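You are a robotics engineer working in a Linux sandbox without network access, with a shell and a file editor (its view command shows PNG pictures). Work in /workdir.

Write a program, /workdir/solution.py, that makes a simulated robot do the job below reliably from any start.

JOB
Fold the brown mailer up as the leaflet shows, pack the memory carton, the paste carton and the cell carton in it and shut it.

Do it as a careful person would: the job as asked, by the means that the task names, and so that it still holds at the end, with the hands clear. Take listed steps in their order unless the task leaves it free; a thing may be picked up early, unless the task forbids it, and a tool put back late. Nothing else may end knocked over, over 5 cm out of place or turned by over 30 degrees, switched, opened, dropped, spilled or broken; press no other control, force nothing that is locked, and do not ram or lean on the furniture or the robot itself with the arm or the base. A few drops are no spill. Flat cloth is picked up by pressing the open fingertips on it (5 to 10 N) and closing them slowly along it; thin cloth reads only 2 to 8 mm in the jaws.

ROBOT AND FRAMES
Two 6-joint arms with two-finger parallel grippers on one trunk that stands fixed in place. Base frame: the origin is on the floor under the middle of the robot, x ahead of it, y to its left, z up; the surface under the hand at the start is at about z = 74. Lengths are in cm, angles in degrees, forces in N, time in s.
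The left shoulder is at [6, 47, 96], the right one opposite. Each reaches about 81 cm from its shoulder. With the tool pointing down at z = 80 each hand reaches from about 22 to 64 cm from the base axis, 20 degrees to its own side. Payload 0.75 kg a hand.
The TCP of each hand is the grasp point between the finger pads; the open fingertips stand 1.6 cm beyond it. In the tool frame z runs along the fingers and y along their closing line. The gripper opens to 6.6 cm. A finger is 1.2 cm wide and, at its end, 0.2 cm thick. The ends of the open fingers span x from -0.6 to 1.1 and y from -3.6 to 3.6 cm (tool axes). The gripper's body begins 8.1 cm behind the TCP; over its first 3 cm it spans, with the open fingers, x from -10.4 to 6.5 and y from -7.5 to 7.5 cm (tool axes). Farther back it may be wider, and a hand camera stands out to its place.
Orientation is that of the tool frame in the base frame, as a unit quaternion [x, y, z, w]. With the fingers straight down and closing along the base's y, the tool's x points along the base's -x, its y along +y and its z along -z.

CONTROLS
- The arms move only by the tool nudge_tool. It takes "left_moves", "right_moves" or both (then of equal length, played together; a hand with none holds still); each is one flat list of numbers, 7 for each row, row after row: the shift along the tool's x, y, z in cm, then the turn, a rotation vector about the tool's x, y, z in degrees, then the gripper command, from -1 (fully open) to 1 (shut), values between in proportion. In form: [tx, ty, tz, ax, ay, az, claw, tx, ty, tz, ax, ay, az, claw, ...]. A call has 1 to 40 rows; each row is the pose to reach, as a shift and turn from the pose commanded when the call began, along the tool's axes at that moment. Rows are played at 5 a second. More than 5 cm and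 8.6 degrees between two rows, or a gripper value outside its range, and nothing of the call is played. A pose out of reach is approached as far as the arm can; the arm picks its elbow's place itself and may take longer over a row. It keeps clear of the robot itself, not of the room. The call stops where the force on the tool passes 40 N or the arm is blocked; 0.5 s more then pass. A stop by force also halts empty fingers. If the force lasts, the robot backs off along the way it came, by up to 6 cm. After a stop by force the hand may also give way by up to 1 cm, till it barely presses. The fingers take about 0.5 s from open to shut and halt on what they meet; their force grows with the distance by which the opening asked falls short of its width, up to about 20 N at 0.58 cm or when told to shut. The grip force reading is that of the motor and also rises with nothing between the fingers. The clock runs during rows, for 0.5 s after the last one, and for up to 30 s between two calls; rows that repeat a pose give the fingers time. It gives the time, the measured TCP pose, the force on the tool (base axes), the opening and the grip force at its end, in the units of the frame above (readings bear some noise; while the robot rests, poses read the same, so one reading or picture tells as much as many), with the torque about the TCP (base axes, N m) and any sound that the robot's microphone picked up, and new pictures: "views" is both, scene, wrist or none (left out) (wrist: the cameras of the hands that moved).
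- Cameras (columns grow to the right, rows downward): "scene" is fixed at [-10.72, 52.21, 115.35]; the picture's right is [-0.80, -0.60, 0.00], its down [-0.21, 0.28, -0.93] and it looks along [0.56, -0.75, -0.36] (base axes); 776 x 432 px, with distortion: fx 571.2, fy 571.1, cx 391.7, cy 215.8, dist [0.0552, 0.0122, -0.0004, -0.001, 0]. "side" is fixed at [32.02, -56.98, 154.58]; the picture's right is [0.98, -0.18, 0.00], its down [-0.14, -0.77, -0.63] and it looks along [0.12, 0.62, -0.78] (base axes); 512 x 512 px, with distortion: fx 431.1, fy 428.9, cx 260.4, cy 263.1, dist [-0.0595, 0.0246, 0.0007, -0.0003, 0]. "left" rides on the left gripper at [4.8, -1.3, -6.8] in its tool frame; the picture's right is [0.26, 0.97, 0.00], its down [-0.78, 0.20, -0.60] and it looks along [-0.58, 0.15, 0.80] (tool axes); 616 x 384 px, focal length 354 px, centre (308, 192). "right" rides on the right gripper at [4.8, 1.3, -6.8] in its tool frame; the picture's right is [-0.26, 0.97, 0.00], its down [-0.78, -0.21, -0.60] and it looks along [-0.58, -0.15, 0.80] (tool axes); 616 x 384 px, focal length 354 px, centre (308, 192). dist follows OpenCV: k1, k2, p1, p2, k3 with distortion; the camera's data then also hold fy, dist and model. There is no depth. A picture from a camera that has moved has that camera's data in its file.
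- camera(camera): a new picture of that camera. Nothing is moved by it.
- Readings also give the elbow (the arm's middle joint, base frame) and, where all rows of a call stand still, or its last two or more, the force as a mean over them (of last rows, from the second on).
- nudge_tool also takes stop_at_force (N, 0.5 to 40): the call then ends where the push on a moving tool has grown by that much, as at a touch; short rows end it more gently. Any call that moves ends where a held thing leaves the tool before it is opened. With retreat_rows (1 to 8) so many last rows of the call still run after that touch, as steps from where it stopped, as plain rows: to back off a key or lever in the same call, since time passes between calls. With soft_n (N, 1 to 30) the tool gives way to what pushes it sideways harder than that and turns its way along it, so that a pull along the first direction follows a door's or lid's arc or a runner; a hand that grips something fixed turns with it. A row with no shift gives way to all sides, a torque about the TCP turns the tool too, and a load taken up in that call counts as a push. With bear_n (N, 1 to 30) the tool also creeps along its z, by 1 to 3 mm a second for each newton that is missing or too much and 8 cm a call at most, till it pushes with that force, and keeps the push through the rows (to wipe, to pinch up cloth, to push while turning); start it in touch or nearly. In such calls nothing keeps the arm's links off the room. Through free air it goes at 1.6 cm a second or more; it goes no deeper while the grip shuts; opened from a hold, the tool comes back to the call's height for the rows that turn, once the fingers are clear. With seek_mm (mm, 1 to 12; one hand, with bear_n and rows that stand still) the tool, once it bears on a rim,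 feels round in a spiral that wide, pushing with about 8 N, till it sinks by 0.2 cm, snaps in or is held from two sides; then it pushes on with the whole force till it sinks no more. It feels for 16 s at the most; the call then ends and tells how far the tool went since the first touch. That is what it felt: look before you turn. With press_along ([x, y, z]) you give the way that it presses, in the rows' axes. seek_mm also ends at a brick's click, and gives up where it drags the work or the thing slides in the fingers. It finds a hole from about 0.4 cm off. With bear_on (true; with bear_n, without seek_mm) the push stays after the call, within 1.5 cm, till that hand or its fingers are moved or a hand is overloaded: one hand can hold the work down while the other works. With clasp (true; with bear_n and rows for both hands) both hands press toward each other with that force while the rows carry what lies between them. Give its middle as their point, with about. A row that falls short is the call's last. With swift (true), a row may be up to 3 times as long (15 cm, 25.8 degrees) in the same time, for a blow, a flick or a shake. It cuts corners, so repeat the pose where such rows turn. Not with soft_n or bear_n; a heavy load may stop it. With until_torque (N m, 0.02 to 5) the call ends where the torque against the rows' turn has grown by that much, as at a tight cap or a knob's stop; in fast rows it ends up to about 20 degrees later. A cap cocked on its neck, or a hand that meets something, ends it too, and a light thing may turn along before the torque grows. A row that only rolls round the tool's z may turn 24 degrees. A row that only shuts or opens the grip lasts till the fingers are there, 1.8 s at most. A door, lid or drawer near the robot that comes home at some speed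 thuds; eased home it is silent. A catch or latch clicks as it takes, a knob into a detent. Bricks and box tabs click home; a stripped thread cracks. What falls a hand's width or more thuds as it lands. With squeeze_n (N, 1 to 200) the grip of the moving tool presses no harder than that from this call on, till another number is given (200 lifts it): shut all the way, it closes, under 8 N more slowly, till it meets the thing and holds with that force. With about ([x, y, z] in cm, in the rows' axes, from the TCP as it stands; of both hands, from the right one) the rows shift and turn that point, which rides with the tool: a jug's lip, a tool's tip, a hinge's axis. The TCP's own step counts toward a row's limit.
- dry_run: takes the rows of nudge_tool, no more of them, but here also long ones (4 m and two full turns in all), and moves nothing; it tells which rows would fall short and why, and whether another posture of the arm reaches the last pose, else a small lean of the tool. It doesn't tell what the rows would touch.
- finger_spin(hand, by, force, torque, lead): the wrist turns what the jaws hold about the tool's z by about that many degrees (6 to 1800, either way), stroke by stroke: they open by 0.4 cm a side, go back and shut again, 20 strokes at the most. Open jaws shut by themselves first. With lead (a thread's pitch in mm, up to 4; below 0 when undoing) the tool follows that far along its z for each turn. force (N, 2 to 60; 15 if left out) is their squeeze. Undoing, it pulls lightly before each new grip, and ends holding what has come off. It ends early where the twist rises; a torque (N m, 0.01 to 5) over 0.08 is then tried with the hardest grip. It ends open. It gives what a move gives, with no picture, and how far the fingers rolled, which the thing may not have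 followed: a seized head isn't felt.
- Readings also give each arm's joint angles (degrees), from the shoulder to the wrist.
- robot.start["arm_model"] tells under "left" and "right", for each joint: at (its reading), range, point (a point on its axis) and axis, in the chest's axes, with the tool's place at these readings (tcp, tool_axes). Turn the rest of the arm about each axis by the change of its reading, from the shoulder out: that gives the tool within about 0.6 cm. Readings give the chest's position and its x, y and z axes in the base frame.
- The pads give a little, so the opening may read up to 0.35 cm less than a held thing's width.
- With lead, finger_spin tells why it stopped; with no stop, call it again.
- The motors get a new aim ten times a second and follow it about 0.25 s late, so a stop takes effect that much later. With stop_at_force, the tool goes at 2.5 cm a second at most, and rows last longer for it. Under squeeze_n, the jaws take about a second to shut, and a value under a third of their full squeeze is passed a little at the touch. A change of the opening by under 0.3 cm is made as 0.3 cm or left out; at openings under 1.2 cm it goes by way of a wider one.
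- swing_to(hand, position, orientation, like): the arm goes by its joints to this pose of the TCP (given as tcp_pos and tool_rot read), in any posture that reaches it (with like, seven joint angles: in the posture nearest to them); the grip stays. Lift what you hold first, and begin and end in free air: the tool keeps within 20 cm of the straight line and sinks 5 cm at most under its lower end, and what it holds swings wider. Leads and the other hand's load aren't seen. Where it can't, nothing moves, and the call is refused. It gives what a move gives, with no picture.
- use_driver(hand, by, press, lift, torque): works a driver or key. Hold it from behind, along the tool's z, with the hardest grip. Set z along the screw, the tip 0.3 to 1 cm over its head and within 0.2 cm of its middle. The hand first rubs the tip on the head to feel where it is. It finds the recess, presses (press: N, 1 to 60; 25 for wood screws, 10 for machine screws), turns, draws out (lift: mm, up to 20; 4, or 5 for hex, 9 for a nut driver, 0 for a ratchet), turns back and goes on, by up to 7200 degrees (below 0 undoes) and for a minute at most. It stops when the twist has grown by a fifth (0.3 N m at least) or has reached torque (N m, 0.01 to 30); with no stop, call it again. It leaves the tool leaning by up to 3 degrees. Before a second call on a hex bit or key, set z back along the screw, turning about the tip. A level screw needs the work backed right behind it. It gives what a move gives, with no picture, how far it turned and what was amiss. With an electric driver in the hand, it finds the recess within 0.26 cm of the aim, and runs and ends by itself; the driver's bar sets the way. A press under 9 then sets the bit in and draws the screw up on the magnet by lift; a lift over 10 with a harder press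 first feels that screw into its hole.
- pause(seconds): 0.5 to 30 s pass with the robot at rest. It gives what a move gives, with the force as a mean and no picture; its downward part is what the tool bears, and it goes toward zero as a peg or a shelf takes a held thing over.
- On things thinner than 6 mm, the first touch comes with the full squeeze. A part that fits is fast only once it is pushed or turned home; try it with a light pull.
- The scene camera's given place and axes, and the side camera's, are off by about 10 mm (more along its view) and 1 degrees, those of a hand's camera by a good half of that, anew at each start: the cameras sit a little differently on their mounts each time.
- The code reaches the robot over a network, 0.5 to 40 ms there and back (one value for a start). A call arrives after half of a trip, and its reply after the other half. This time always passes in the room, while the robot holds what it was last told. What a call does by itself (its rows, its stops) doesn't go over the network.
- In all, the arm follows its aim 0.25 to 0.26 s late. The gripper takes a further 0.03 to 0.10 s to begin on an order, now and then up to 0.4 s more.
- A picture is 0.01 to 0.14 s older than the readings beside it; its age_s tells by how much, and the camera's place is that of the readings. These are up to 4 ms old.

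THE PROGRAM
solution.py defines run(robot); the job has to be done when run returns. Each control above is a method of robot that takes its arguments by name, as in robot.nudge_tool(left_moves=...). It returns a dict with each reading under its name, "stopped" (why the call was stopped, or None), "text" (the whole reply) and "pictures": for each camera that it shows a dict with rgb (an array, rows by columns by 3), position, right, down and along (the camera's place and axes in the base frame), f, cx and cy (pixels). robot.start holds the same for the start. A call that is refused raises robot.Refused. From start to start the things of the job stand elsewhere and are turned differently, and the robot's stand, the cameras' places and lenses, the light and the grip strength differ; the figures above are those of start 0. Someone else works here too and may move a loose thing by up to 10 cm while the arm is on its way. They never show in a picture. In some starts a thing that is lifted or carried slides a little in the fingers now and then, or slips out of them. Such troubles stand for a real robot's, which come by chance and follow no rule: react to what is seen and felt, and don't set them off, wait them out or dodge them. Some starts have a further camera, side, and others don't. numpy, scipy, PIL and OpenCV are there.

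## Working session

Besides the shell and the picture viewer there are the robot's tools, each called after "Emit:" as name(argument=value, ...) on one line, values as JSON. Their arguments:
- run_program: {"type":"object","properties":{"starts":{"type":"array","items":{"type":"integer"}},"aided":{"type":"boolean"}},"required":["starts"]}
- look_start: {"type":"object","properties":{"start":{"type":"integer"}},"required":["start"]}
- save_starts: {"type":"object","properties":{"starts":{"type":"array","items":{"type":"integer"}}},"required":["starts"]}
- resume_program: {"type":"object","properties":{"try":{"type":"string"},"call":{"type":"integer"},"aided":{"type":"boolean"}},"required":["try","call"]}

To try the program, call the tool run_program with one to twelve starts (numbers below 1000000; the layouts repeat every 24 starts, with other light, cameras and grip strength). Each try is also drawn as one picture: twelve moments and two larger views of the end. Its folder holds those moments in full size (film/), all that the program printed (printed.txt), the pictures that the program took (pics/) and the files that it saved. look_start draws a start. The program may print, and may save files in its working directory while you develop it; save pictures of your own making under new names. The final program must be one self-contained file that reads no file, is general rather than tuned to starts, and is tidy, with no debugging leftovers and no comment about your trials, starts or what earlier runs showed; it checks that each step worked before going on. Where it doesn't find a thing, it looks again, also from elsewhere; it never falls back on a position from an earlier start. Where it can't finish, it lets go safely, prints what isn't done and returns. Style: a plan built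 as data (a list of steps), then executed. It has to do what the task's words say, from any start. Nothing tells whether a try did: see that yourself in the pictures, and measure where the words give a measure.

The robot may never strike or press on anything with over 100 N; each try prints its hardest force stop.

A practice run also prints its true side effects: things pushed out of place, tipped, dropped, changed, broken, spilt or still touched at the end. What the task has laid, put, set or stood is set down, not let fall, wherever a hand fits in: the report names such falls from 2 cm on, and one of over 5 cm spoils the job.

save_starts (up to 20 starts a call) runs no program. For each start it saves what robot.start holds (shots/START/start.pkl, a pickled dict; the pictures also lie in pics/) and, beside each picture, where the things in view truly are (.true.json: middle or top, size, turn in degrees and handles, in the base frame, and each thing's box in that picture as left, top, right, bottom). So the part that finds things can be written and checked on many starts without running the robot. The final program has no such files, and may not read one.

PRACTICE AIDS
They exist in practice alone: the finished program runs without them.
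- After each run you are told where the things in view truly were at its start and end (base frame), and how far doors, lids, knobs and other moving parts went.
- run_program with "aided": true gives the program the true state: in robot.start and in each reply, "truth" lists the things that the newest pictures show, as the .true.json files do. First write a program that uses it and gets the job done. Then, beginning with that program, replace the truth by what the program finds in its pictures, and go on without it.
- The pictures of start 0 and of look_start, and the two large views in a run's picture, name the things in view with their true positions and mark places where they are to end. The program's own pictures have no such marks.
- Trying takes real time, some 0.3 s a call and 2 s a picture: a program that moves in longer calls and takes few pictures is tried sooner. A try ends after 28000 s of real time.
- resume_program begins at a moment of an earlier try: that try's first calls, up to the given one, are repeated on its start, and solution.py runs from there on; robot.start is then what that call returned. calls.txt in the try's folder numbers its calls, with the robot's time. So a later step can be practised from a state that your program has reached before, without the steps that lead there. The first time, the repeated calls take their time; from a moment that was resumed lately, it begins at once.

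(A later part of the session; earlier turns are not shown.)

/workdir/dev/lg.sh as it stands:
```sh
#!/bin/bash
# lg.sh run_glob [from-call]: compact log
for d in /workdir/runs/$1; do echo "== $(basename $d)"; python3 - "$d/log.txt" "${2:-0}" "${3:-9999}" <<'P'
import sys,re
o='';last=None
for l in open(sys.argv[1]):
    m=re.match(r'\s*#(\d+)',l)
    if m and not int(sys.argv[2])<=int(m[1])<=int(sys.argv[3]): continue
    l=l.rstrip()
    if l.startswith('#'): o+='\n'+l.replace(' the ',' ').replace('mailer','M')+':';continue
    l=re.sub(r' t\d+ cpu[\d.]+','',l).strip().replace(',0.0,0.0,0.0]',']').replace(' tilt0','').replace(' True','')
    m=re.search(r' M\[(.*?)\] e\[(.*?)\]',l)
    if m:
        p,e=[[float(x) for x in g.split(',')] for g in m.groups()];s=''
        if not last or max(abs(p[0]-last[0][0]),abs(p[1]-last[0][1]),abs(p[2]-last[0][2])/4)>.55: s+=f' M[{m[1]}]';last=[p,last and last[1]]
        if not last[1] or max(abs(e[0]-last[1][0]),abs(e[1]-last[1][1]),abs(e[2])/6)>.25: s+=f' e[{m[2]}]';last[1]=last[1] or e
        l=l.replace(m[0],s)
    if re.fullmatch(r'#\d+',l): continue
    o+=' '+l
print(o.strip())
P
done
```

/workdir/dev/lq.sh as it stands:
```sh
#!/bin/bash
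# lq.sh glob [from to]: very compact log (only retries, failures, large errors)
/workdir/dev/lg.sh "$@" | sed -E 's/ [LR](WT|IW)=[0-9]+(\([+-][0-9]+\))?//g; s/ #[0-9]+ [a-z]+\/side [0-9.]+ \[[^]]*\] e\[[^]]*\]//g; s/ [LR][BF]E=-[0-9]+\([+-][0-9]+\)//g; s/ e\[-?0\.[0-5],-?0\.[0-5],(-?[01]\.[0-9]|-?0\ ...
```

```bash
cd /workdir; for s in 144 147 151 159; do echo $s; ls -la runs/072_start$s | head -20; done; ls -la runs/072_start149; du -sh runs; df -h . | tail -1; free -g
```

```text
144
total 176
drwxr-xr-x   4 agent agent   4096 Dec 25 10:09 .
drwxr-xr-x 124 agent agent   4096 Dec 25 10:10 ..
drwxr-xr-x   2 agent agent  28672 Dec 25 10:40 .link
-rw-r--r--   1 agent agent   5449 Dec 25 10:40 log.txt
drwxr-xr-x   2 agent agent  16384 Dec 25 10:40 pics
-rw-r--r--   1 agent agent      0 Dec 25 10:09 printed.txt
-rw-r--r--   1 agent agent 113967 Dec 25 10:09 solution.py
147
total 184
drwxr-xr-x   4 agent agent   4096 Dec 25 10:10 .
drwxr-xr-x 124 agent agent   4096 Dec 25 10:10 ..
drwxr-xr-x   2 agent agent  32768 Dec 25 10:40 .link
-rw-r--r--   1 agent agent   6137 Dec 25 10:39 log.txt
drwxr-xr-x   2 agent agent  20480 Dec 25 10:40 pics
-rw-r--r--   1 agent agent      0 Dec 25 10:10 printed.txt
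-rw-r--r--   1 agent agent 113967 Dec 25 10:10 solution.py
151
total 164
drwxr-xr-x   4 agent agent   4096 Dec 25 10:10 .
drwxr-xr-x 124 agent agent   4096 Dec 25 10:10 ..
drwxr-xr-x   2 agent agent  20480 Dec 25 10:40 .link
-rw-r--r--   1 agent agent   4655 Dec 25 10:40 log.txt
drwxr-xr-x   2 agent agent  16384 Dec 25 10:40 pics
-rw-r--r--   1 agent agent      0 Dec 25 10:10 printed.txt
-rw-r--r--   1 agent agent 113967 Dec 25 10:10 solution.py
159
total 184
drwxr-xr-x   4 agent agent   4096 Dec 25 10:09 .
drwxr-xr-x 124 agent agent   4096 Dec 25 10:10 ..
drwxr-xr-x   2 agent agent  32768 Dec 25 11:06 .link
-rw-r--r--   1 agent agent   5751 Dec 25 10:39 log.txt
drwxr-xr-x   2 agent agent  20480 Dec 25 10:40 pics
-rw-r--r--   1 agent agent      0 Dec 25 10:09 printed.txt
-rw-r--r--   1 agent agent 113967 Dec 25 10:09 solution.py
total 96412
drwxr-xr-x   4 agent agent     4096 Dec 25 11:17 .
drwxr-xr-x 124 agent agent     4096 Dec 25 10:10 ..
-rw-r--r--   1 agent agent    13125 Jan  1  1970 calls.txt
drwxr-xr-x   2 agent agent     4096 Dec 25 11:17 film
-rw-r--r--   1 agent agent  1262400 Jan  1  1970 film.png
-rw-r--r--   1 agent agent     7555 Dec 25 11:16 log.txt
drwxr-xr-x   2 agent agent    20480 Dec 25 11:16 pics
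-rw-r--r--   1 agent agent        4 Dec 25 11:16 printed.txt
-rw-r--r--   1 agent agent 94772997 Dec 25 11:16 rec.pkl
-rw-r--r--   1 agent agent   113967 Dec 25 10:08 solution.py
-rw-r--r--   1 agent agent  2505764 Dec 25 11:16 states.pkl
8.5G	runs
/dev/vda        252G   11G   71G  13% /
               total        used        free      shared  buff/cache   available
Mem:               3           0           3           0           0           3
Swap:              0           0           0
```

```bash
cd /workdir; dev/lq.sh '072*' | cut -c1-330 | head -150
```

```text
== 072_start144
#0 find things: #25 memory 0.96 [50.3,12.6,21.0] #25 paste 0.99 [37.5,14.2,189.2] #25 cell 0.96 [56.8,-0.3,-0.1] e[-0.2,-0.2,0.0,-2.1]
#25 move cartons out of way: #28 cell 0.96 [56.8,-0.3,1.4] #35 cell 0.87 [49.7,3.2,2.0]
#37 move cartons out of way: #40 memory 0.97 [50.2,12.6,21.2] #53 memory 0.97 [54.8,12.2,81.0]
#55 move cartons out of way: #58 paste 0.96 [37.4,14.2,189.3] #69 paste 0.96 [32.2,9.1,229.1]
#71 move cartons out of way: #74 paste 0.96 [32.5,9.4,229.1] #86 paste 0.97 [64.9,-25.8,229.2]
#88 move cartons out of way: #91 cell 0.95 [49.8,3.1,2.0] #102 cell 0.95 [63.5,16.4,1.8]
#104 bring M to its place: #108 M[33.9,-15.0,-15.0] #117 M[38.7,-10.8,-4.0]
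#117 bring M to its place: #130 M[38.2,-10.9,0.0]
#153 bend up back ear: #166 M[38.7,-10.0,-1.0] RBE=16
#166 bend up front ear: #174 stopped in row 2 (right hand): the force on the tool passed its limit at 40 N (the readings are from after the #174 FAILED stopped in row 2 (right hand): the force on the tool passed its limit at 40 N (the readings are from after the stop); the commanded pose is now the measured one #183 M[39.2,-9.3,
#192 lift back wall: #204 BW=26 RBE=26
#204 lift front wall: #216 FW=21 RFE=25
#227 raise back wall: #238 BW=86 L=1 RBE=?(-4)
#240 bring M to its place: #244 RBE=-3 #253 M[41.4,-10.0,-1.0]
#262 raise front wall: #272 FW=82 BW=83 RFE=2
#272 hold M: #284 FW=88
#284 fold left back ear in: #295 BW=64 LBE=89(+4)
#295 fold left front ear in: #306 FW=88 LFE=98
#306 hold M: #311 FW=83 #318 FW=88
#318 fold right front ear in: #329 FW=89 RFE=93
#329 fold right back ear in: #340 BW=64 RBE=90
#340 lift right side: #351 ROW=31
#351 set back wall upright: #361 BW=86 L=1
#361 roll right side wall over: #372 heard: click #378 RFE=89 ROW=90
#390 lift left side: #401 BW=88 LOW=31
#401 roll left side wall over: #412 heard: click #418 tilt1 LFE=89 LOW=90
#420 pack cartons: #423 memory 0.97 [54.8,12.3,81.0] #435 memory 0.97 [38.0,7.4,81.0]
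#437 pack cartons: #441 memory 0.97 [38.2,7.8,80.6] #449 memory 0.94 [39.3,-10.4,360.8,9.1,2.0,-0.2] tilt1 #455 INJECTED SLIP #457 FAILED the memory carton isn't between the fingers
#464 look for a carton:
== 072_start147
#0 find things: #24 memory 0.99 [35.2,18.8,90.7] #24 paste 0.98 [58.3,9.5,225.1] #24 cell 0.94 [46.0,20.0,203.2]
#24 move cartons out of way: #27 paste 0.97 [58.3,9.5,224.3] #34 paste 0.60 [54.8,12.2,224.8] e[-2.5,1.7,-0.4,-0.2] tilt90 #36 paste 0.50 [57.5,10.5,44.5] tilt90 tilt90
#38 move cartons out of way: tilt90 tilt91
#50 move cartons out of way: tilt91 tilt90 #62 paste 0.64 [55.0,12.3,49.8] tilt90 tilt90
#64 move cartons out of way: tilt90
#76 move cartons out of way: #79 memory 0.97 [35.2,18.8,90.8] #90 memory 0.96 [30.3,21.1,10.4]
#92 move cartons out of way: #97 paste 0.96 [53.7,11.5,54.7] #98 FAILED the left arm can't reach [53.6 11.4 74.4] #103 M[41.8,-16.0,-147.0]
#103 move cartons out of way: #106 paste 0.97 [53.7,11.5,54.8] #117 paste 0.97 [54.7,16.8,74.0]
#119 move cartons out of way: #122 cell 0.95 [46.0,19.9,203.4] #133 cell 0.95 [45.3,20.9,183.1]
#135 bring M to its place: #147 M[40.0,-10.9,-111.0]
#147 bring M to its place: #159 M[41.0,-10.1,-79.0]
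#159 bring M to its place: #171 M[41.6,-10.2,-50.0]
#171 bring M to its place: #183 M[38.6,-10.8,-3.0]
#205 bend up back ear: #217 M[38.5,-9.7,-1.0] RBE=1
#217 bend up back ear: #229 RBE=16
#229 bend up front ear: #241 M[39.0,-8.5,-2.0] RFE=16
#241 bring M to its place: #253 M[38.4,-11.3,2.0]
#261 lift back wall: #272 BW=26 RBE=26
#272 lift front wall: #283 FW=23 RFE=25
#293 raise back wall: #303 BW=86 L=1 RBE=?(-5)
#305 bring M to its place: #309 RBE=-3 #317 M[41.3,-10.4,-1.0]
#317 hold M: #320 BW=82
#325 raise front wall: #334 FW=83 RFE=0
#334 hold M: #339 e[0.1,0.7,0.2] #345 FW=89
#345 fold left back ear in: #355 BW=64 LBE=89(+4)
#355 fold left front ear in: #365 FW=89 LFE=-2
#365 fold left front ear in: #375 FW=89 LFE=-2
#375 fold left front ear in: #385 FW=89 LFE=96(-3)
#385 hold M: #390 FW=83 #396 FW=88
#396 fold right front ear in: #406 FW=88 RFE=94
#406 fold right back ear in: #416 BW=64 RBE=90
#416 lift right side: #426 M[41.5,-9.8,0.0] ROW=31
#426 set back wall upright: #435 BW=86 L=1
#435 roll right side wall over: #446 heard: click #451 RFE=89 ROW=90
#451 hold M: #456 e[0.1,0.6,-0.2]
#462 lift left side: #472 LOW=?(31)
#472 roll left side wall over: #483 heard: click
== 072_start149
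#0 find things: #25 memory 0.98 [60.1,6.0,72.4] e[-0.6,0.2,0.0,-0.6] #25 paste 0.99 [38.1,7.8,156.6] #25 cell 0.99 [46.9,11.0,86.0]
#25 move cartons out of way: #28 memory 0.97 [60.0,6.0,73.5] e[-0.7,0.2,0.0,0.5] #35 memory 0.93 [54.5,13.7,72.4] e[-0.6,0.2,0.0,0.4]
#37 move cartons out of way: #40 cell 0.95 [46.7,11.1,84.8] e[-0.7,0.2,0.0,-1.2] #47 cell 0.86 [45.2,10.2,84.9] e[-0.6,0.2,0.0,-0.1]
#49 move cartons out of way: #52 memory 0.97 [54.6,13.5,72.4] #63 memory 0.97 [56.2,15.2,92.9]
#65 move cartons out of way: #68 paste 0.97 [38.0,7.8,156.7] e[-0.6,0.1,0.0,-0.3] #75 INJECTED SLIP #77 FAILED the paste carton isn't between the fingers #84 M[40.8,-9.3,-83.0] e[-0.6,0.3,-0.2]
#84 look for a carton: #107 paste 0.99 [31.7,8.2,121.5] e[-0.6,0.2,0.0,-0.5]
#107 move cartons out of way: #110 paste 0.96 [31.4,8.4,121.9] e[-0.9,0.4,0.0,-0.1] #121 paste 0.96 [27.7,8.7,101.4] e[-0.8,0.4,0.0,0.4]
#123 move cartons out of way: #126 cell 0.95 [45.1,10.3,85.0] e[-0.7,0.3,0.0,0.0] #137 cell 0.95 [65.3,-32.0,65.1]
#139 bring M to its place: #152 M[42.4,-9.5,-43.0]
#152 bring M to its place: #165 M[41.2,-10.1,0.0]
#188 bend up back ear: #201 RBE=15
#201 bend up front ear: #214 RFE=16
#223 lift back wall: #235 BW=26 RBE=26
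#235 lift front wall: #247 M[41.7,-9.5,-2.0] FW=22 RFE=25
#258 raise back wall: #269 BW=86 L=2 RBE=?(-4)
#269 raise front wall: #279 FW=84 RFE=?(-3)
#279 hold M: #284 RFE=-3 RBE=-3 #291 FW=89
#291 fold left back ear in: #302 BW=64 LBE=92(+4)
#302 fold left front ear in: #313 FW=89 LFE=98
#313 hold M: #318 FW=84 #325 FW=89
#325 fold right front ear in: #336 FW=88 RFE=94
#336 fold right back ear in: #347 BW=65 RBE=89
#347 lift right side: #358 ROW=28(+4)
#358 set back wall upright: #368 BW=86 L=1
#368 roll right side wall over: #379 heard: click #385 RFE=89 ROW=90
#385 hold M: #397 tilt1
#397 lift left side: #408 LOW=?(34)
#408 roll left side wall over: #419 heard: click #425 tilt1 BW=89 LFE=89
#427 pack cartons: #430 memory 0.97 [56.2,15.3,93.0] #442 memory 0.97 [37.9,7.3,193.0]
#444 pack cartons: #448 memory 0.96 [37.8,7.6,192.9] e[-0.6,0.4,0.0,-0.1] #454 memory 0.94 [39.1,-9.8,360.7,9.1,0.9,-0.1] e[-0.7,0.4,-0.3,0.7] #468 memory 0.96 [41.2,-9.5,360.1,0.3,0.0,0.0] e[-0.6,0.4,0.0,0.1]
#472 pack cartons: #477 paste 0.96 [28.0,8.8,101.4] #483 paste 0.93 [39.1,-13.8,360.0,9.3,-0.0,-10.8] e[-0.9,0.4,-0.5,0.0] tilt12 #496 M[42.1,-9.5,3.0] #497 paste 0.95 [41.9,-13.9,360.3,0.3,0.0,0.0] e[-0.7,0.5,0.0,-0.7]
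#501 pack cartons: #504 cell 0.94 [65.4,-31.9,65.2] #511 cell 0.93 [39.3,-4.8,362.6,9.6,0.3,11.9] e[-0.6,0.5,-0.3,-0.4] tilt11 #514 LOW=90 #517 INJECTED SLIP #519 FAILED the cell carton isn't between the fingers
#526 look for a carton: #534 cell 0.93 [41.2,-4.3,185.2] e[-0.6,0.6,-0.3,-0.8] #534 cell 0.93 [41.2,-4.5,185.6,0.3,-0.2,-1.4] e[-0.6,0.4,0.0,-0.4]
#534 pack cartons:
#534 hold M: #544 tilt1
#544 bend right wing in: #554 Rw=?(91)
#554 hold M: #559 Rw=92
#566 bend left wing in: #576 LBE=89 Lw=96
#587 bend tuck: #601 L=0 T=57
#601 shut lid: #618 L=92(-4) T=88(+4)
#618 END:
== 072_start151
#0 find things: #25 memory 0.99 [26.9,2.6,146.5] #25 paste 0.99 [38.0,-1.9,93.5] #25 cell 0.99 [55.1,-9.1,72.7]
#25 move cartons out of way: #28 memory 0.97 [26.9,2.8,147.3] #39 memory 0.96 [28.9,-52.4,126.6]
#41 move cartons out of way: #44 paste 0.97 [38.0,-1.7,93.5] #55 paste 0.96 [68.0,-36.4,33.5]
#57 move cartons out of way: #60 cell 0.96 [55.1,-9.0,73.1] #71 cell 0.95 [60.5,-45.1,52.5]
#73 bring M to its place: #76 M[37.2,-32.1,10.0] #85 M[35.9,-16.8,7.0]
#85 bring M to its place: #98 M[35.7,-13.1,-3.0]
#121 bend up back ear: #134 M[36.2,-12.3,-5.0] RBE=17
#134 bend up front ear: #147 M[36.5,-11.7,-6.0] RFE=17(-3)
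#156 lift back wall: #168 BW=26 RBE=26
#168 lift front wall: #180 FW=19 RFE=26
#191 raise back wall: #202 BW=85 L=1 RBE=-3
#204 bring M to its place: #217 M[41.2,-9.9,-3.0]
#217 hold M: #220 BW=81
#226 raise front wall: #236 FW=84 RFE=?(-3)
#236 hold M: #241 RFE=-3 #248 FW=88
#248 fold left back ear in: #259 BW=64 LBE=89(+4)
#259 fold left front ear in: #270 FW=88 LFE=-2
#270 fold left front ear in: #281 FW=88 LFE=98
#281 hold M: #286 FW=84 #293 FW=88
#293 fold right front ear in: #304 FW=88 RFE=96
#304 fold right back ear in: #315 BW=64 RBE=90(+4)
#315 lift right side: #326 ROW=?(5)
#326 lift right side: #337 ROW=26(+8)
#337 set back wall upright: #347 BW=85 L=1
#347 roll right side wall over: #358 heard: click #364 BW=88 RFE=89 ROW=90
#376 lift left side: #387 LOW=?(33)
#387 roll left side wall over: #398 heard: click #404 LFE=89
#406 pack cartons: #409 memory 0.97 [28.9,-52.4,126.7] #416 memory 0.94 [38.9,-9.8,-2.4,9.0,-0.4,-0.0] tilt1
== 072_start154
#0 find things: #24 memory 0.96 [61.3,12.2,62.3] #24 paste 0.98 [46.6,11.6,288.4] #24 cell 0.97 [47.8,1.3,151.3]
#24 move cartons out of way: #27 memory 0.97 [61.3,12.2,61.5] #34 memory 0.90 [54.1,14.8,62.3]
#36 move cartons out of way: #39 memory 0.97 [54.2,14.8,62.1] #50 memory 0.97 [56.4,15.1,82.0]
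#52 move cartons out of way: #55 paste 0.97 [46.7,11.5,288.8] #66 paste 0.97 [39.4,6.1,288.3]
#68 move cartons out of way: #71 paste 0.97 [39.4,6.4,288.1] #82 paste 0.96 [67.9,-29.0,228.4]
#84 move cartons out of way: #88 cell 0.96 [47.8,1.3,151.9] #99 cell 0.96 [65.0,16.7,171.5]
#101 bring M to its place: #104 M[46.0,-24.5,-74.0] #112 M[42.4,-12.0,-77.0]
#112 bring M to its place: #124 M[41.9,-9.3,-44.0]
#124 bring M to its place: #136 M[40.6,-9.6,-5.0]
#136 bring M to its place: #148 M[40.5,-10.4,2.0]
```

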